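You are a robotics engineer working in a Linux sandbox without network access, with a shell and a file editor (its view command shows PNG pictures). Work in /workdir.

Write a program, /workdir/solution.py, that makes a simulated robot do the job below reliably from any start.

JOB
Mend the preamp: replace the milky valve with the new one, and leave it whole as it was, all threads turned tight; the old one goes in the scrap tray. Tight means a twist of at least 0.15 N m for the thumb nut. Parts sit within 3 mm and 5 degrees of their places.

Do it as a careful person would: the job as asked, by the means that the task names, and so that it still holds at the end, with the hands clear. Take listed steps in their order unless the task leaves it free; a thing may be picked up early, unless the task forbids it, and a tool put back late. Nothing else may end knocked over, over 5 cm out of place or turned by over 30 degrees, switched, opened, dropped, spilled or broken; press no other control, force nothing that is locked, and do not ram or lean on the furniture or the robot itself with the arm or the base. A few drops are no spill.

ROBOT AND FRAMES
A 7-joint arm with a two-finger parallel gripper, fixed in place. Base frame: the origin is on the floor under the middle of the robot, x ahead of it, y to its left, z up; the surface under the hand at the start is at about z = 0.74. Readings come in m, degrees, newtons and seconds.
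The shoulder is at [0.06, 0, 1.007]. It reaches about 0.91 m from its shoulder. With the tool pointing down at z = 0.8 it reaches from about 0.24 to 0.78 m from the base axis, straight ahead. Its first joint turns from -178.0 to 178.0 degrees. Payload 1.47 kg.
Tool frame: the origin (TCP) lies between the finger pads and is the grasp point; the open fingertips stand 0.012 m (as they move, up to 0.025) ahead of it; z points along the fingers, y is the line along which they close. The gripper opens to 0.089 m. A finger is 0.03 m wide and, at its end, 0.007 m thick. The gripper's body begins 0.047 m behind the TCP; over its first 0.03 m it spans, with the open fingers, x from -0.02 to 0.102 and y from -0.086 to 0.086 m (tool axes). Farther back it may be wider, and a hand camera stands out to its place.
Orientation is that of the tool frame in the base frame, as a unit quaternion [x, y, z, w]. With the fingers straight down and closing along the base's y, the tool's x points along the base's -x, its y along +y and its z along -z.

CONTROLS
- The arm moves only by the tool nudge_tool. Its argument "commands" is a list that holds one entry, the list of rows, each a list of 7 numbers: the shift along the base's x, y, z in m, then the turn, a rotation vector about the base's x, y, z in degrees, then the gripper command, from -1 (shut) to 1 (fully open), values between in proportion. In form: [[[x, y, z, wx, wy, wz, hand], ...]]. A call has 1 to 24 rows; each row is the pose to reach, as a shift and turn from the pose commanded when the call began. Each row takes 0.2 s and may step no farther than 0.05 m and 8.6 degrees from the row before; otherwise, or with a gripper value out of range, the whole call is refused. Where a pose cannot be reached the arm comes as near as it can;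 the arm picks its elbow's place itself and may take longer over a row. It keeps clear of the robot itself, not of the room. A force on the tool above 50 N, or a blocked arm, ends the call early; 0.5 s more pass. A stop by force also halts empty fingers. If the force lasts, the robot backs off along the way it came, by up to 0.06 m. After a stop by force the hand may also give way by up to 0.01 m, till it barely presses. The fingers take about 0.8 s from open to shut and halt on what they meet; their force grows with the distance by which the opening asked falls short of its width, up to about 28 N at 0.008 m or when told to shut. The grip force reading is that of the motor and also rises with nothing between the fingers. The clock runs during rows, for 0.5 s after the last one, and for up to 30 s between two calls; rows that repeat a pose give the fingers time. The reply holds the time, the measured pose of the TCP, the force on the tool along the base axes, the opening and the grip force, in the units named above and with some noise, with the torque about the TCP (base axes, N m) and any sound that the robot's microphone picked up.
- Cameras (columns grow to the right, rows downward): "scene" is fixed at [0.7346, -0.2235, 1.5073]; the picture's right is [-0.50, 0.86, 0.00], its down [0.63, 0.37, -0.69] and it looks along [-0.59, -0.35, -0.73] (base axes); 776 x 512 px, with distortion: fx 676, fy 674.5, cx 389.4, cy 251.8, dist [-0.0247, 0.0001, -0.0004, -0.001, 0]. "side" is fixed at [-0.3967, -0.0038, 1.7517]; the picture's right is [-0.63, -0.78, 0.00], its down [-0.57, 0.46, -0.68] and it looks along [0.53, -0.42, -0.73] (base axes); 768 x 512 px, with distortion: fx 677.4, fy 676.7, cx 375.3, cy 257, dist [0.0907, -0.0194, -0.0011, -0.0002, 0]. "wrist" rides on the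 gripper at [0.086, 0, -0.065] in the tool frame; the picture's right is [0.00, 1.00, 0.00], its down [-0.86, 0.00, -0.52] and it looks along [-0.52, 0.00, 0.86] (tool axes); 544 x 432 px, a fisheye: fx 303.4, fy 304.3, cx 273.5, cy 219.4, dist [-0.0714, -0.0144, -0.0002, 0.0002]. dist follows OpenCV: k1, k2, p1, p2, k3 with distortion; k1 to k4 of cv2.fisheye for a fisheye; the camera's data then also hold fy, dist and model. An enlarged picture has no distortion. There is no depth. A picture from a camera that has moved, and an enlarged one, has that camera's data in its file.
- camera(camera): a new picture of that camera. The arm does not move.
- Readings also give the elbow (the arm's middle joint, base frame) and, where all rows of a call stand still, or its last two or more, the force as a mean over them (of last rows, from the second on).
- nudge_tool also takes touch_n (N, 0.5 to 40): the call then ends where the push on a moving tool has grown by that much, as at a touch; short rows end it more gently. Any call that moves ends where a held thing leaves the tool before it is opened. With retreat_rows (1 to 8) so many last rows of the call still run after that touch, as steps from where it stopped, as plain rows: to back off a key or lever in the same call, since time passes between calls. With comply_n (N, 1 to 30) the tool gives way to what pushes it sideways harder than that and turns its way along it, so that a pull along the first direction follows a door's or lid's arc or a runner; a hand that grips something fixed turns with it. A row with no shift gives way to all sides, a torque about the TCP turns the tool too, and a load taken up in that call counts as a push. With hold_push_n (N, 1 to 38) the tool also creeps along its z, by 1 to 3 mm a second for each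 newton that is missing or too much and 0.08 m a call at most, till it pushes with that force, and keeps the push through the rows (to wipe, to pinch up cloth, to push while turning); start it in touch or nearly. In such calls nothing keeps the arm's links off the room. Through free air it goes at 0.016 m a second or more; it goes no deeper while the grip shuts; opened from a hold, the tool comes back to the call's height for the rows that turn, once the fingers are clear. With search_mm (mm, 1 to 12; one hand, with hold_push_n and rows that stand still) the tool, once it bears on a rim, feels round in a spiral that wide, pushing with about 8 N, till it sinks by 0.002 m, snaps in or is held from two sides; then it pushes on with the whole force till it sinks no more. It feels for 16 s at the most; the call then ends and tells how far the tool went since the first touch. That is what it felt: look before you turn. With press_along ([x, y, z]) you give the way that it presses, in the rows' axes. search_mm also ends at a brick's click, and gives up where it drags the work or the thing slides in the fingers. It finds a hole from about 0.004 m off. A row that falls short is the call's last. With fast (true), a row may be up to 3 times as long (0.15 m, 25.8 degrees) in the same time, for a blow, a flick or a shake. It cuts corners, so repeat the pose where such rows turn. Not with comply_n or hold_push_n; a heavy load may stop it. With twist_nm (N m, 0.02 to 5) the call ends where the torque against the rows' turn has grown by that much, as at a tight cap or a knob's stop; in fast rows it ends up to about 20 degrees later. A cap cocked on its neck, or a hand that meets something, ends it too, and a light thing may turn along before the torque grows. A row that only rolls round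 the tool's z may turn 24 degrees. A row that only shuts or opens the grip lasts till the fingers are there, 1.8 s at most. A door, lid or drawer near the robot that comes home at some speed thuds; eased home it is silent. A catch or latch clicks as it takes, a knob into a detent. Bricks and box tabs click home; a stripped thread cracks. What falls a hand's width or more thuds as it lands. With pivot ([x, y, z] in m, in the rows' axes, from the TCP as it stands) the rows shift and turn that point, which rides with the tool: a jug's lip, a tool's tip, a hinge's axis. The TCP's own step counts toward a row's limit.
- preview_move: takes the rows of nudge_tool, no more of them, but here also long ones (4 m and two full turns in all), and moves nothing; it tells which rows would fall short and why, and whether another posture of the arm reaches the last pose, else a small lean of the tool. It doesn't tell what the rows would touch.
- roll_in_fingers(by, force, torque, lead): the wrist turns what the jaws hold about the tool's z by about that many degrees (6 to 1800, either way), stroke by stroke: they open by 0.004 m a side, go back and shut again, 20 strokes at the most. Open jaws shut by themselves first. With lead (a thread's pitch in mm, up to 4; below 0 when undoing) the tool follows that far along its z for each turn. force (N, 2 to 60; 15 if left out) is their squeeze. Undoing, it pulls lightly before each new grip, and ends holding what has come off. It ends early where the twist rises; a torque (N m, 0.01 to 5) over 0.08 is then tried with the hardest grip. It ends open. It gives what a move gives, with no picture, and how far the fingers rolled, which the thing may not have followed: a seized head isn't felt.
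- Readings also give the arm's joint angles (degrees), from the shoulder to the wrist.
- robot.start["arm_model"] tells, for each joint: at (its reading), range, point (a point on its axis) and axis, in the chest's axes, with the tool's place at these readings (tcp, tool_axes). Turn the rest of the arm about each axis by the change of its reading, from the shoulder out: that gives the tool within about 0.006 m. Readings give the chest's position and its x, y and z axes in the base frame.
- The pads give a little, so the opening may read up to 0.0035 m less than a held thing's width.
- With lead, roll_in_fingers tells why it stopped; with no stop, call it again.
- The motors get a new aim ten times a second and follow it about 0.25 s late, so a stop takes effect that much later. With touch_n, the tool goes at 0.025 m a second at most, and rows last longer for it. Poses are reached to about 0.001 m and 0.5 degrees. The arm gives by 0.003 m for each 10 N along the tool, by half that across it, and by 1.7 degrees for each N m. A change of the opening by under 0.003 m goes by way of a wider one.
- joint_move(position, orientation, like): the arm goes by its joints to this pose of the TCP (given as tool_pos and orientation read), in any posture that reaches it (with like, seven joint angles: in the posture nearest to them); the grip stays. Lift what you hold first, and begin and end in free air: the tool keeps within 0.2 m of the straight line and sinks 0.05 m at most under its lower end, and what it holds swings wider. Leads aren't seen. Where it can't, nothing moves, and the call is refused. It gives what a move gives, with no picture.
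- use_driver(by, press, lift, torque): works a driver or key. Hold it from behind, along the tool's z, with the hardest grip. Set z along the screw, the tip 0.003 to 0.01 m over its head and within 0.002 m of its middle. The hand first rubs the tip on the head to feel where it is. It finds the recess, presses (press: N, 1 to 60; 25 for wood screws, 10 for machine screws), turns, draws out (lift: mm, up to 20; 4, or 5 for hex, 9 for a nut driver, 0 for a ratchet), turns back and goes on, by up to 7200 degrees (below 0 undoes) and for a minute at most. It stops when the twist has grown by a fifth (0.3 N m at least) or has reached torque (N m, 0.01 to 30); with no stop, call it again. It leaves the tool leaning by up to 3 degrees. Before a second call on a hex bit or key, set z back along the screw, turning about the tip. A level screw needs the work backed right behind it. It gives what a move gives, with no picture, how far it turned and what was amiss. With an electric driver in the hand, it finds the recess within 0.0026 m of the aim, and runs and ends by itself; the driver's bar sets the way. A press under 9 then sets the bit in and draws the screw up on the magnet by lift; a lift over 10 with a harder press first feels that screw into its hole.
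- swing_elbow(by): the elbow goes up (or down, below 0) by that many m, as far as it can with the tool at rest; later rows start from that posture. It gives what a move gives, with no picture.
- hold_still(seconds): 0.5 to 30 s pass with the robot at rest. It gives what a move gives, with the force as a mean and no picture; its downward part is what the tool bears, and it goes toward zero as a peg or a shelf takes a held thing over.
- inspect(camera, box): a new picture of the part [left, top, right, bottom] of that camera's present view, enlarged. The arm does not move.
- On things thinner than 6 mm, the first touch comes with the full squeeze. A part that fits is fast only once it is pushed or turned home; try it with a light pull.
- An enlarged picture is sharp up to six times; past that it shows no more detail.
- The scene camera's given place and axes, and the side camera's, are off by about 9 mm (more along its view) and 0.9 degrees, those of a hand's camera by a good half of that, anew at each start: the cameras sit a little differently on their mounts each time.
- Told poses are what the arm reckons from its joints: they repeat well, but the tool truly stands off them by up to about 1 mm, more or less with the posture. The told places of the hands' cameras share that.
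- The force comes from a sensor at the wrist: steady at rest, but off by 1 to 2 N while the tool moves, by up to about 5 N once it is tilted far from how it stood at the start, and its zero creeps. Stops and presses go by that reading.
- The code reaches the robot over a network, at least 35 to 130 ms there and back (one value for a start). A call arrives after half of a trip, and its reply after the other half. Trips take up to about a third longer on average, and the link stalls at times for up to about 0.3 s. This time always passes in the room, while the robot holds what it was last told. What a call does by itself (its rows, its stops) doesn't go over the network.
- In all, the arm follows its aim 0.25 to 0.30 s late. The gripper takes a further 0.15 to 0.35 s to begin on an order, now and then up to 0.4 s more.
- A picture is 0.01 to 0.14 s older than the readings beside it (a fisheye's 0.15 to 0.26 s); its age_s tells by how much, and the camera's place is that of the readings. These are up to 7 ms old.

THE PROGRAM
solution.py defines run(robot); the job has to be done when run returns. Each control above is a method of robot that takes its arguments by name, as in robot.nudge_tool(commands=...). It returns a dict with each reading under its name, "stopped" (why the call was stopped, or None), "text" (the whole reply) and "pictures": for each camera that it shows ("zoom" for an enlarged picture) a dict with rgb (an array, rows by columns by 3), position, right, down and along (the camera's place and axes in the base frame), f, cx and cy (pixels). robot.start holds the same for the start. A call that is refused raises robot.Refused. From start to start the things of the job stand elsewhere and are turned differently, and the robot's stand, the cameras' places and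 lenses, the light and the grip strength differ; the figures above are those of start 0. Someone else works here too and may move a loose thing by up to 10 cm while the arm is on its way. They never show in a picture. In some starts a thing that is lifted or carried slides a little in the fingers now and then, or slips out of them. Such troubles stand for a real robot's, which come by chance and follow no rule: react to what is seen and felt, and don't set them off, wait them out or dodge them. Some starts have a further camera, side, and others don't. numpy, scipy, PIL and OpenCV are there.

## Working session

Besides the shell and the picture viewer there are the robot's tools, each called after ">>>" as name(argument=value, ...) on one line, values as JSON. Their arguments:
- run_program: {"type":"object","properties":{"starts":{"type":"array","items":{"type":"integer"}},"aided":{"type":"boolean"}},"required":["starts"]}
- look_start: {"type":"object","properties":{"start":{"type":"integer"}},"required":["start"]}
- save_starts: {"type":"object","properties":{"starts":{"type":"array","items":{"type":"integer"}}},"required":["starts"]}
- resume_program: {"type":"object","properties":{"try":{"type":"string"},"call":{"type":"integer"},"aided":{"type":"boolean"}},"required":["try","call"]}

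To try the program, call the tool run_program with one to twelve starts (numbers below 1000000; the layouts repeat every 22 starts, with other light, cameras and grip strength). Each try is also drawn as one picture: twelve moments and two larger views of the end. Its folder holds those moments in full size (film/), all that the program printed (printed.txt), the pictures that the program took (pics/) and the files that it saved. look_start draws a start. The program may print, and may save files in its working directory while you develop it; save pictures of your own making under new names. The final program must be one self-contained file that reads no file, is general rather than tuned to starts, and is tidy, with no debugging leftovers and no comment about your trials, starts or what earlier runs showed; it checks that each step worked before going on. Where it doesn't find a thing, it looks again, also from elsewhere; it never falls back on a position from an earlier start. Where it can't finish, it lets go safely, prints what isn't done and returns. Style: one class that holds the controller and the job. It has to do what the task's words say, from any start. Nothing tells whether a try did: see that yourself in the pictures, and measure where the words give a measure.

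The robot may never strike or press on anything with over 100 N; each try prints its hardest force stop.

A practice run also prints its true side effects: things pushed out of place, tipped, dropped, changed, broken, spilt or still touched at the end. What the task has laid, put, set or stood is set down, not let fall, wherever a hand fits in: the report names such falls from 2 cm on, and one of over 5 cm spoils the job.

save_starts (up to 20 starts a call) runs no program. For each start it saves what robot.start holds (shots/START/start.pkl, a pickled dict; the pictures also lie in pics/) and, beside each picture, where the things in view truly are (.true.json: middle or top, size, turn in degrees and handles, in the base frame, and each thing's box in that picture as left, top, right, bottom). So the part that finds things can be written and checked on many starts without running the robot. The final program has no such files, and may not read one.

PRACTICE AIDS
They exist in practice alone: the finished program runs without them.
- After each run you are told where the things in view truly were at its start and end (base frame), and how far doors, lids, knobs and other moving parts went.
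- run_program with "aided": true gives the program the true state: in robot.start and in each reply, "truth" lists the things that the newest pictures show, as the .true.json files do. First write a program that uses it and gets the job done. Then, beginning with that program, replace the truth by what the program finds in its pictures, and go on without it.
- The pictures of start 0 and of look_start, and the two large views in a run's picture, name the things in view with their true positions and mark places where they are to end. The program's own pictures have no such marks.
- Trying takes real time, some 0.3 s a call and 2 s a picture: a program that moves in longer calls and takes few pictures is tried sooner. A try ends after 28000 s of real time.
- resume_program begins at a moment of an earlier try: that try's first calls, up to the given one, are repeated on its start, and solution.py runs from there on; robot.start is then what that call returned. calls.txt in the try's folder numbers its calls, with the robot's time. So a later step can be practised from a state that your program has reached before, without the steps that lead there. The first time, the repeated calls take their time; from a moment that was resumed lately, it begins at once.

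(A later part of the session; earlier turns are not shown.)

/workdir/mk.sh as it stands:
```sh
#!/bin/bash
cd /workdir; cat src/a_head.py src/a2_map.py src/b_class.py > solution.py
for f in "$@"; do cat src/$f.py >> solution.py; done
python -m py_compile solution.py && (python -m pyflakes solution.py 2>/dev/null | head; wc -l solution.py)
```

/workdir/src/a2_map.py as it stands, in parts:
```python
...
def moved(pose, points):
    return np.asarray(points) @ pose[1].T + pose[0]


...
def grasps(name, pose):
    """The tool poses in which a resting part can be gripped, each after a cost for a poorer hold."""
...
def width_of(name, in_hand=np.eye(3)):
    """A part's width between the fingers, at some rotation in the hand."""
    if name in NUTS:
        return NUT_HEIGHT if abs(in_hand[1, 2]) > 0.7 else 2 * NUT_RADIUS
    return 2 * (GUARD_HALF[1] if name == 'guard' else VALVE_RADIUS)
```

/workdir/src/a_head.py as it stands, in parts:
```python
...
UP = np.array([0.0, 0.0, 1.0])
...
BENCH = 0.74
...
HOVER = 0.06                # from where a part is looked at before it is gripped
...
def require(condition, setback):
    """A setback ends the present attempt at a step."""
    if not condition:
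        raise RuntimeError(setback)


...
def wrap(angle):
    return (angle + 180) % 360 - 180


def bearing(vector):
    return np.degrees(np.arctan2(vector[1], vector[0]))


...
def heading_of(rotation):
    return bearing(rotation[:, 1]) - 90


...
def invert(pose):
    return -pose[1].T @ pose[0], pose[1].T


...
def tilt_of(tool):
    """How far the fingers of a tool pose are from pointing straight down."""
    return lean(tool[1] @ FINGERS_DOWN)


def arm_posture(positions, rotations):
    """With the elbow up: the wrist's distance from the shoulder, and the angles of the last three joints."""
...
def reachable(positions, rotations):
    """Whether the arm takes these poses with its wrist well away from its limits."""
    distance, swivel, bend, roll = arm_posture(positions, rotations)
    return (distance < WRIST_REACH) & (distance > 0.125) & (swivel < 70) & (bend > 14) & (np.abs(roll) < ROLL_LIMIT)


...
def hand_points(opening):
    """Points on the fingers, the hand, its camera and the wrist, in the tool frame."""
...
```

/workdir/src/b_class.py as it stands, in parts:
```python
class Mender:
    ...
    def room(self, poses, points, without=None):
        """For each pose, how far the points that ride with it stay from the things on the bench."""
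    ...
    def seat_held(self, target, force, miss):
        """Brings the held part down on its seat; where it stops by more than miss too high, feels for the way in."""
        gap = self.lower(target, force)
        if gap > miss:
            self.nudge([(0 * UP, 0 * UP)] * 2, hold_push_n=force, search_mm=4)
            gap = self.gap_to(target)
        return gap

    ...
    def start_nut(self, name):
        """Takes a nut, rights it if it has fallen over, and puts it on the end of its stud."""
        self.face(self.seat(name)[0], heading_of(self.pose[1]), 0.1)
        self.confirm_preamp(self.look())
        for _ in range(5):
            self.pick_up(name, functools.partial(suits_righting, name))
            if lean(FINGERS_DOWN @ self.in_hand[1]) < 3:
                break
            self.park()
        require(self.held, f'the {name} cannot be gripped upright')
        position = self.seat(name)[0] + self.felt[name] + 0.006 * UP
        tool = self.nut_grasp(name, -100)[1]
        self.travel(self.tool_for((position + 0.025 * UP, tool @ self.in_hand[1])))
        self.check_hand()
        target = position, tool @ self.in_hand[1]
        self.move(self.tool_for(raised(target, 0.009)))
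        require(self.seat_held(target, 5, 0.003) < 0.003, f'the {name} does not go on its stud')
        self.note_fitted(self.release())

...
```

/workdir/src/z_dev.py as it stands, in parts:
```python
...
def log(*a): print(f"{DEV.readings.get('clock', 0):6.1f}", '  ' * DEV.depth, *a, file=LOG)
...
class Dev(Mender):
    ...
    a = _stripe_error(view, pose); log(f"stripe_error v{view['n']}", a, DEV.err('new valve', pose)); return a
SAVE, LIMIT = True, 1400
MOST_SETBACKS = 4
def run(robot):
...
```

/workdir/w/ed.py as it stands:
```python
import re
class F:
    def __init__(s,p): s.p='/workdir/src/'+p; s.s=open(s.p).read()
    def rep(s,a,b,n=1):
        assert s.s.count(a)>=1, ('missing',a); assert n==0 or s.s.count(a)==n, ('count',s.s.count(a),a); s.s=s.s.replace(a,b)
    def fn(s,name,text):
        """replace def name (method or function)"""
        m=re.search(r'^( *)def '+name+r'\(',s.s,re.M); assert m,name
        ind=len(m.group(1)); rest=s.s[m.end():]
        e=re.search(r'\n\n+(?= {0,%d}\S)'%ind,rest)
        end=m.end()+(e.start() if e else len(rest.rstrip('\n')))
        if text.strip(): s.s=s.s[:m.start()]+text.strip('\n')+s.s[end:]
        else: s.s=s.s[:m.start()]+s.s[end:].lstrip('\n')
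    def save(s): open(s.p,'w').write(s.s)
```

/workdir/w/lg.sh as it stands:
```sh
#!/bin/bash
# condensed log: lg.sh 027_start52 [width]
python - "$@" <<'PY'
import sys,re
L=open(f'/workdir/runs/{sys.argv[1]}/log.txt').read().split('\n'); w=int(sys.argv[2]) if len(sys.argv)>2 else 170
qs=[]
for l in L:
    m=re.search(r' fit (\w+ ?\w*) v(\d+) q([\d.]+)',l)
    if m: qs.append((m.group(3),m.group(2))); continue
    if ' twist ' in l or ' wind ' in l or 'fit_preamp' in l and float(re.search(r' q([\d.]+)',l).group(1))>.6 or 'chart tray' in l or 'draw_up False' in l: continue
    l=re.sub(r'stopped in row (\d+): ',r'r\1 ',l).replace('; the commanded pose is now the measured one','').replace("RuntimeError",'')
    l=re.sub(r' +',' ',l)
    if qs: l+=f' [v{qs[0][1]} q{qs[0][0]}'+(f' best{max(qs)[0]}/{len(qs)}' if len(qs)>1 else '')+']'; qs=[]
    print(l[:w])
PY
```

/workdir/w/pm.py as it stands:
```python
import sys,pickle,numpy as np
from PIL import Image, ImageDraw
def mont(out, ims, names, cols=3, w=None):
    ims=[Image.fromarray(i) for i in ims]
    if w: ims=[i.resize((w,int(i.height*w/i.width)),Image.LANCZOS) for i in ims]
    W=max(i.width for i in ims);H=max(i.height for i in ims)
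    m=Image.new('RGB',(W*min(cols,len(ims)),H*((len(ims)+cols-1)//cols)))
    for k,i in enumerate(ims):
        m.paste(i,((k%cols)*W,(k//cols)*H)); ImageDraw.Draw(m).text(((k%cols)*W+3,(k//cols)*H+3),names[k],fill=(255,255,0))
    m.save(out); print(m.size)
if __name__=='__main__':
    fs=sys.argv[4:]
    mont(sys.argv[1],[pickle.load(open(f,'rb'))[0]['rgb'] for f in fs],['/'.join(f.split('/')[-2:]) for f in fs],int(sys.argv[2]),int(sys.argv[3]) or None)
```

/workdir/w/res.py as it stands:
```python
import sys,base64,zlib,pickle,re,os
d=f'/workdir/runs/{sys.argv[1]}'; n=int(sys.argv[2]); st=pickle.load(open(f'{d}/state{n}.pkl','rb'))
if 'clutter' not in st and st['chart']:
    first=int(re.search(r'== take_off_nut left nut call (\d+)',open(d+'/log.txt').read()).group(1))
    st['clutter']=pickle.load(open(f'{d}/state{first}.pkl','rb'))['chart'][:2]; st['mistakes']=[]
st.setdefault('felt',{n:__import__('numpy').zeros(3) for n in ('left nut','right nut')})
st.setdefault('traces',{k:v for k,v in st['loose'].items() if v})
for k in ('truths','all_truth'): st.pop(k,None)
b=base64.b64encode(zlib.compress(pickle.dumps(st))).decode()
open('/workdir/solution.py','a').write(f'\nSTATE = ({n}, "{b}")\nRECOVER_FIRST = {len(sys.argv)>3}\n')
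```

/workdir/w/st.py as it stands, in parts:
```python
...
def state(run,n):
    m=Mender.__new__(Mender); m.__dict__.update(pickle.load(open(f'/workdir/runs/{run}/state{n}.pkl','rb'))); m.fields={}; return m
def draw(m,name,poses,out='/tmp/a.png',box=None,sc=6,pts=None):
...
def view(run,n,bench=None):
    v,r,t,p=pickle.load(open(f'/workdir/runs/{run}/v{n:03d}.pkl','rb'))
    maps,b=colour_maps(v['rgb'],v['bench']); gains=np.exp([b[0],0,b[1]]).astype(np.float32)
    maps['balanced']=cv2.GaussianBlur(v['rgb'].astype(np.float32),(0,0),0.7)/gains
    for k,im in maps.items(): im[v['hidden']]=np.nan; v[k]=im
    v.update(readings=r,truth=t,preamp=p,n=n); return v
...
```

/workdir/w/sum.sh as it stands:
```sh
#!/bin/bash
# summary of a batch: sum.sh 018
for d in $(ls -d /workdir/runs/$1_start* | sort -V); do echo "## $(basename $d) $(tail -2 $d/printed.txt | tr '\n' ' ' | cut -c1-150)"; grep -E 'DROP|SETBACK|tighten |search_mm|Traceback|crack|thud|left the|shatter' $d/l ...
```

```bash
cd /workdir && python - <<'E'
import glob,re
g=[]
for f in sorted(glob.glob('runs/0[23]*/log.txt')):
    L=open(f).read().split('\n')
    for i,l in enumerate(L):
        m=re.search(r'in hand (\w+) nut change (\S+) at \((\S+),(\S+),(9[12]\d\.\d)\) lean (\S+) err (\S+)',l)
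        if m:
            s=' '.join(L[i:i+7]); k=re.search(r'lower gap (\S+)',s)
            if k: g.append((float(k.group(1)),f.split('/')[1],m.group(2),m.group(6),m.group(7),'search' in s))
g.sort(); print(len(g)); print([x[0] for x in g]); print(*g[-10:],sep='\n')
E
grep -A12 '589.7' runs/034_start100/log.txt | cut -c1-200 | head -20; python w/pm.py /tmp/a.png 3 0 runs/034_start100/v069.pkl runs/034_start100/v079.pkl runs/034_start100/v074.pkl
```

```text
89
[-1.9, -1.8, -1.7, -1.7, -1.6, -1.6, -1.6, -1.6, -1.6, -1.6, -1.5, -1.5, -1.5, -1.5, -1.5, -1.5, -1.5, -1.5, -1.5, -1.5, -1.5, -1.4, -1.4, -1.4, -1.4, -1.4, -1.4, -1.4, -1.4, -1.3, -1.3, -1.3, -1.3, -1.3, -1.3, -1.3, -1.3, -1.3, -1.3, -1.3, -1.3, -1.3, -1.3, -1.2, -1.2, -1.2, -1.2, -1.2, -1.2, -1.2, -1.2, -1.2, -1.2, -1.2, -1.2, -1.2, -1.1, -1.1, -1.1, -1.1, -1.1, -1.1, -1.1, -1.1, -1.1, -1.1, -1.1, -1.1, -1.1, -1.1, -1.1, -1.0, -1.0, -1.0, -1.0, -1.0, -1.0, -1.0, -1.0, -0.9, -0.9, -0.9, -0.9, -0.8, -0.8, -0.8, -0.7, -0.6, 2.4]
(-0.9, '020_start2', '(0.1,0.0,-0.3)', '0.2', '(0.2,-1.2,-0.0)', False)
(-0.9, '020_start5', '(0.2,0.2,-0.2)', '0.2', '(0.1,-0.0,0.1)', False)
(-0.9, '023_start45', '(-0.5,-0.0,-0.4)', '0.8', '(-0.5,-0.3,0.1)', False)
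(-0.9, '033_start70', '(-0.1,0.3,-0.4)', '0.8', '(-0.2,0.5,0.4)', False)
(-0.8, '028_start54', '(0.0,0.1,-0.1)', '0.6', '(0.8,0.2,0.6)', False)
(-0.8, '033_start70', '(-0.8,0.4,-0.3)', '0.2', '(0.3,0.3,0.1)', False)
(-0.8, '034_start103', '(0.7,0.1,-0.5)', '0.5', '(-0.9,0.7,0.5)', False)
(-0.7, '034_start107', '(-0.8,0.3,-0.8)', '0.4', '(0.2,-1.3,0.3)', False)
(-0.6, '034_start107', '(0.2,0.2,-0.8)', '0.4', '(-0.3,-1.5,1.2)', False)
(2.4, '034_start100', '(-1.3,0.1,-0.8)', '0.4', '(-0.9,-0.1,-0.2)', False)
 589.7  fit left nut v69 q1.00 moved (-1.0,-0.9,0.8)
 589.7  in hand left nut change (-1.3,0.1,-0.8) at (-68.4,-0.2,923.8) lean 0.4 err (-0.9,-0.1,-0.2) tilt 1 yaw -71
 590.8  ! 358 {'touch_n': 5} z 0.9193 F [-0.4, 0.1, 0.1] stopped in row 8: the force on the tool changed by as much as was asked; the commanded pose now lies on the row's line, as far along as the too
 593.0  ! 359 {'touch_n': 5} z 0.9192 F [-0.6, 0.0, 0.4] stopped in row 4: the force on the tool changed by as much as was asked; the commanded pose now lies on the row's line, as far along as the too
 594.4  lower gap 2.4 push 0.4
 596.8  twist 64 z 0.9193 F [0.0, -0.3, 0.3] push 0.3 M 0.0 j 13.6 -160.2
 598.2  SETBACK RuntimeError('the fingers missed the left nut') ['refit_nut', 'turn_nut', 'wind_back', 'wind_back', 'require'] call 362 view 69
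 598.2  == recover call 362
 632.4  fit_preamp v78 q0.57 stray 0.8
 632.4  chart tray at (-192.0,48.0,754.0) lean 0.0
 632.4  chart right nut at (200.0,-140.0,748.0) lean 0.0 err (0.6,-0.4,0.0) tilt 0 yaw -68
 632.4  chart old valve at (-192.0,44.0,756.5) lean 91.5 err (2.7,-3.2,-2.5) tilt 92 yaw 14
 632.4  chart left nut at (-52.0,168.0,748.0) lean 0.0 err (0.7,-0.3,0.0) tilt 180 yaw -36
 632.4  preamp at (0.0,0.0,859.5) lean 0.0 err (-0.4,0.7,0.5) tilt 0 yaw 0 mount (1.9,-0.3,4.9)
(1632, 544)
```

View /tmp/a.png

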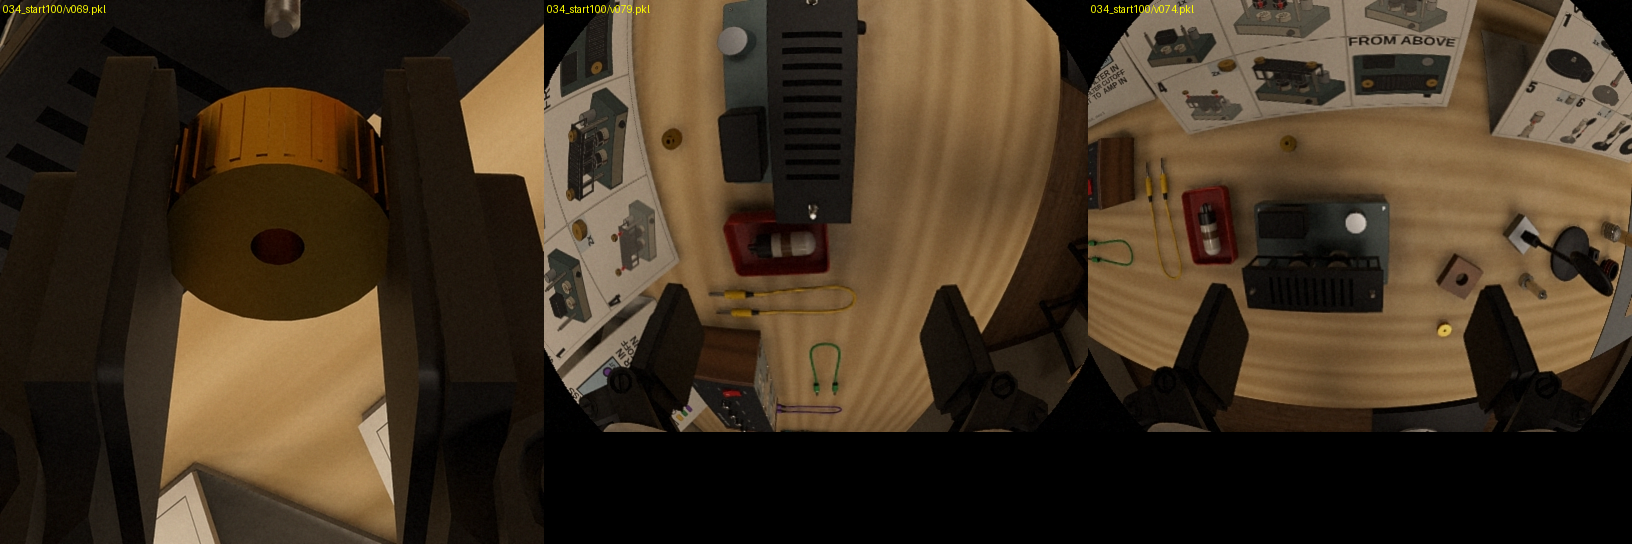

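```bash
cd /workdir && cat > /tmp/t.py <<'E'
import sys; sys.path.insert(0,'w')
from st import *
m=state('034_start100',385); name='left nut'
G=[g for c,g in grasps(name,m.loose[name])]
P,R=map(np.array,zip(*G)); pts=hand_points(width_of(name)+.02)
reach=reachable(P,R)&reachable(P+HOVER*UP,R); low=(P[:,2]+(R[:,2]@pts.T).min(1)>BENCH+.001); room=m.room(G,pts,name)
print(len(G),reach.sum(),(reach&low).sum(),(room>=.004).sum(),(low&(room>=.004)).sum())
for i in np.argsort(-room*low)[:8]: print(round(wrap(heading_of(G[i][1])-bearing(m.preamp[1][:,0]))),round(tilt_of(G[i])),room[i],reach[i],np.round(arm_posture(*G[i]),2))
i=[k for k in range(len(G)) if tilt_of(G[k])<1 and abs(wrap(heading_of(G[k][1])-bearing(m.preamp[1][:,0]))-90)<5][0]
draw(m,name,[G[i]],box=(-.3,-.1,.25,.36),sc=6)
for t in view('034_start100',74)['truth']:
    if t['name']=='leaflet': print(t, moved(invert(m.preamp),t['centre']))
E
python /tmp/t.py
```

```text
2592 702 338 0 0
180 0 0.0 False [  0.64   0.    68.07 109.37]
180 0 0.0 False [  0.64   0.    68.31 109.37]
180 0 0.0 False [  0.64   0.    68.52 109.37]
180 0 0.0 False [  0.64   0.    67.12 108.84]
180 0 0.0 False [  0.64   0.    67.36 108.84]
180 0 0.0 False [  0.64   0.    67.57 108.84]
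180 0 0.0 False [  0.64   0.    69.15 109.9 ]
180 0 0.0 False [  0.64   0.    69.39 109.9 ]
{'name': 'leaflet', 'centre': [0.275, -0.814, 0.873], 'size': [0.42, 0.193, 0.265], 'yaw': -176.0, 'tilt': 0, 'foot_top_z': [0.74, 1.005]} [-0.0302  0.3087  0.873 ]
```

View /tmp/a.png

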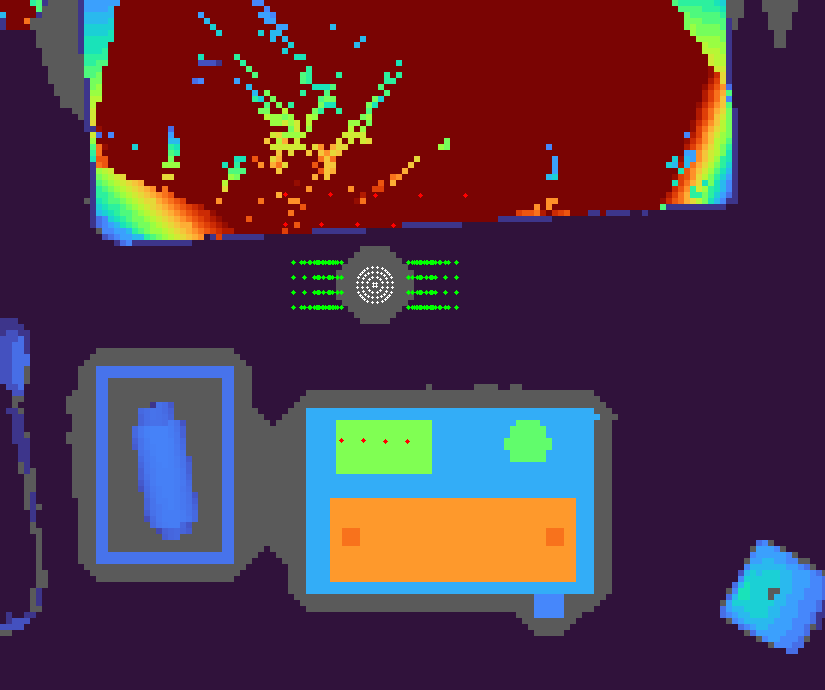

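```bash
cd /workdir && cat > /tmp/e.py <<'E'
import sys; sys.path.insert(0,'w')
from ed import F
b=F('b_class.py')
b.rep("require(self.seat_held(target, 5, 0.003) < 0.003, f'the {name} does not go on its stud')","require(self.seat_held(target, 5, 0.0007) < 0.0007, f'the {name} does not go on its stud')")
b.save()
E
python /tmp/e.py; cat > src/x_off.py <<'E'

_start = Dev.start_nut
def _off(s, name):
    keep = s.felt[name]; s.felt[name] = keep + {'left nut': [.0018, .001, 0], 'right nut': [-.001, .003, 0]}[name]
    try: _start(s, name)
    finally: s.felt[name] = keep
Dev.start_nut = _off
E
./mk.sh z_dev x_off; grep '== refit_nut' runs/034_start103/log.txt
```

```text
1900 solution.py
 436.8  == refit_nut left nut call 262
 544.2  == refit_nut right nut call 328
```

```bash
cd /workdir && python w/res.py 034_start103 262
```

```text
(no output)
```

>>> resume_program(try="034_start103", call=262, aided=true)

```text
start 103: the program ran to its end; ended at 664 s after 128 calls; force stops 0; side effects: none; picture: runs/035_start103/film.png
truly, at the start (base frame, m): valve guard middle [0.556, 0.095, 0.859], turned -90.0 degrees; thumb nut middle [0.556, 0.163, 0.892], turned -90.0 degrees; thumb nut middle [0.556, 0.027, 0.892], turned -90.0 degrees; valve middle [0.556, 0.121, 0.828], turned -90.0 degrees; new valve middle [0.494, -0.13, 0.782], turned 104.0 degrees; milky valve middle [0.556, 0.069, 0.828], turned -90.0 degrees; scrap tray top [0.559, 0.291, 0.744], turned -81.0 degrees; preamp gain knob middle [0.513, 0.031, 0.764], turned to -140.0 degrees (shut -140.0, open 140.0); valve preamp middle [0.58, 0.095, 0.817], turned -90.0 degrees
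truly, at the end (base frame, m): valve guard middle [0.556, 0.094, 0.859], turned -90.0 degrees; thumb nut middle [0.555, 0.163, 0.892], turned -18.0 degrees; thumb nut middle [0.555, 0.027, 0.892], turned 90.0 degrees; valve middle [0.555, 0.121, 0.828], turned -90.0 degrees; new valve middle [0.555, 0.069, 0.828], turned -92.0 degrees; milky valve middle [0.564, 0.293, 0.759], turned -89.0 degrees; scrap tray top [0.559, 0.291, 0.744], turned -81.0 degrees; pop shield middle [0.585, -0.23, 0.869], turned -40.0 degrees; valve preamp middle [0.579, 0.095, 0.817], turned -90.0 degrees; preamp gain knob middle [0.513, 0.031, 0.764], turned to -140.0 degrees (shut -140.0, open 140.0); valve holder middle [0.606, -0.092, 0.751], turned -73.0 degrees; leaflet middle [0.849, 0.104, 0.873], turned -88.0 degrees
truly, parts that move: preamp gain knob turns from -140 (shut) to 140 (open) degrees: -140 at the start, -140 to -140 on the way, -140 at the end; red power switch turns from -14 (shut) to 14 (open) degrees: -14 at the start, -14 to -14 on the way, -14 at the end; desktop synth cutoff knob turns from -140 (shut) to 140 (open) degrees: 75 at the start, 75 to 75 on the way, 75 at the end; desktop synth volume knob turns from -140 (shut) to 140 (open) degrees: -60 at the start, -60 to -60 on the way, -60 at the end
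The preamp is mended.
clock 663.7 real 286 looks 49
```

```bash
cd /workdir && w/lg.sh 035_start103 260 | head -50
```

```text
 436.8 == refit_nut left nut call 262
 439.8 grasp left nut h -0 lean 0 room 36 arm [ 0.32 0. 26.17 -63.78]
 444.3 located left nut at (-80.5,-139.3,748.0) lean 0.0 err (0.1,0.8,-0.0) tilt 0 yaw -20 [v43 q1.00]
 444.3 grasp left nut h -0 lean 0 room 36 arm [ 0.32 0. 26.18 -63.73]
 447.2 located left nut at (-79.9,-139.9,748.0) lean 0.0 err (-0.5,0.2,-0.0) tilt 0 yaw -20 [v44 q1.00]
 456.3 in hand left nut change (0.5,0.2,-0.5) at (-68.9,2.9,922.9) lean 0.4 err (-0.7,0.2,-0.1) tilt 0 yaw -19 [v45 q0.97]
 457.4 ! 279 {'touch_n': 5} z 0.9205 F [-1.0, 0.0, 0.3] r7 the force on the tool changed by as much as was asked; the commanded pose now lies on the row's line, as far along as the tool got
 459.3 ! 280 {'touch_n': 5} z 0.9203 F [-1.0, -0.1, 0.2] r4 the force on the tool changed by as much as was asked; the commanded pose now lies on the row's line, as far along as the tool got
 460.7 lower gap 3.2 push 0.2
 460.7 ! 281 {'hold_push_n': 5, 'search_mm': 4} z 0.9153 F [-0.3, 0.5, 0.1] the tool went since the first touch: [-0.0015, -0.0007, -0.0049] | r2 it sank and bears again, or is held from two sides
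 532.9 ! 315 {'twist_nm': 0.1} z 0.9113 F [0.8, 0.1, 0.5] r12 the torque grew by the amount asked
 543.7 tighten 0.330 grip 28.2 [0.01, 0.12, 0.12, 0.19, 0.24, 0.34]
 547.3 == refit_nut right nut call 325
 550.2 grasp right nut h -150 lean 0 room 28 arm [ 0.28 0. 24.02 68.74]
 554.7 located right nut at (39.0,-140.2,748.0) lean 0.0 err (-0.7,1.3,0.0) tilt 0 yaw -21 [v47 q1.00]
 554.7 grasp right nut h -150 lean 0 room 32 arm [ 0.28 0. 24.01 69.01]
 557.6 located right nut at (39.7,-140.1,748.0) lean 0.0 err (-0.6,0.6,0.0) tilt 0 yaw -21 [v48 q1.00]
 570.8 in hand right nut change (0.2,-0.0,-0.3) at (65.5,-0.3,923.5) lean 0.4 err (-0.8,-0.2,0.5) tilt 0 yaw -20 [v49 q1.00]
 571.8 ! 343 {'touch_n': 5} z 0.9217 F [-0.9, 0.1, 1.1] r7 the force on the tool changed by as much as was asked; the commanded pose now lies on the row's line, as far along as the tool got
 573.9 ! 344 {'touch_n': 5} z 0.9217 F [-0.7, 0.2, 0.9] r4 the force on the tool changed by as much as was asked; the commanded pose now lies on the row's line, as far along as the tool got
 575.2 lower gap 4.1 push 0.9
 575.2 ! 345 {'hold_push_n': 5, 'search_mm': 4} z 0.9162 F [0.2, -0.4, 0.9] the tool went since the first touch: [-0.0001, -0.003, -0.0054] | r2 it sank and bears again, or is held from two sides
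 648.7 ! 379 {'twist_nm': 0.1} z 0.9114 F [-0.7, 0.2, 1.0] r12 the torque grew by the amount asked
 657.9 tighten 0.250 grip 28.1 [0.01, 0.1, 0.22, 0.19, 0.26]
 661.1 == stand_clear call 388
```

```bash
cd /workdir && ./mk.sh z_dev && sed -i 's/^MOST_SETBACKS = 4/MOST_SETBACKS = 7/; s/SAVE, LIMIT = True, 1400/SAVE, LIMIT = True, 1600/' src/z_dev.py && ./mk.sh z_dev; df -h /workdir | tail -1; du -sh runs; w/sum.sh 034 220 | grep -v tighten
```

```text
1893 solution.py
1893 solution.py
/dev/vda        252G   13G   69G  16% /
11G	runs
 436.5  ! 260 {} z 0.8137 F [-0.3, -0.3, 0.1] stopped in row 4: the held thing left the tool; the commanded pose is now the measured one
 438.6  SETBACK ('the guard slipped out of the fingers') ['refit_guard', 'pick_up', 'move', 'follow', 'nudge', 'nudge'] call 260 view 39
 523.5  SETBACK ('the left nut slipped out of the fingers') ['refit_nut', 'start_nut', 'pick_up', 'move', 'follow', 'nudge', 'nudge'] call 317 view 56
 598.2  SETBACK ('the fingers missed the left nut') ['refit_nut', 'turn_nut', 'wind_back', 'wind_back', ] call 362 view 69
 640.6  SETBACK ('there is no room to grip the left nut') ['refit_nut', 'start_nut', 'pick_up', 'choose_grasp', 'choose_grasp', ] call 388 view 79
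## 034_start101 The preamp is mended. clock 756.1 real 1024 looks 61 
 467.2  SETBACK ('the left nut is not where it was thought to be') ['refit_nut', 'start_nut', 'pick_up', 'locate', 'locate'] call 277 view 44
## 034_start102 The preamp is mended. clock 735.6 real 1005 looks 55 
## 034_start103 The preamp is mended. clock 657.3 real 965 looks 49 
## 034_start104 The preamp is mended. clock 685.0 real 937 looks 51 
## 034_start105 The preamp is mended. clock 684.8 real 943 looks 51 
## 034_start106 The preamp is mended. clock 922.2 real 1280 looks 84 
 478.9  ! 287 {} z 0.9381 F [0.1, -1.4, 0.5] stopped in row 8: the held thing left the tool; the commanded pose is now the measured one
 481.0  SETBACK ('the guard slipped out of the fingers') ['refit_guard', 'travel', 'follow', 'nudge', 'nudge'] call 287 view 44
 563.3  SETBACK ('the left nut is not where it was thought to be') ['refit_nut', 'start_nut', 'pick_up', 'locate', 'locate'] call 340 view 60
## 034_start107 The preamp is mended. clock 672.2 real 973 looks 49 
## 034_start108 The preamp is mended. clock 705.5 real 960 looks 51 
## 034_start109 The preamp is mended. clock 690.4 real 909 looks 50 
## 034_start110 The preamp is mended. clock 690.4 real 935 looks 51 
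## 034_start111 The preamp is mended. clock 1008.5 real 1336 looks 93 
 429.2  SETBACK ('the new valve is not where it was thought to be') ['fit_new_valve', 'fetch_new_valve', 'examine', 'locate', 'locate'] call 244 view 34
 528.0  SETBACK ('the new valve is not where it was thought to be') ['fit_new_valve', 'fetch_new_valve', 'examine', 'locate', 'locate'] call 301 view 50
```

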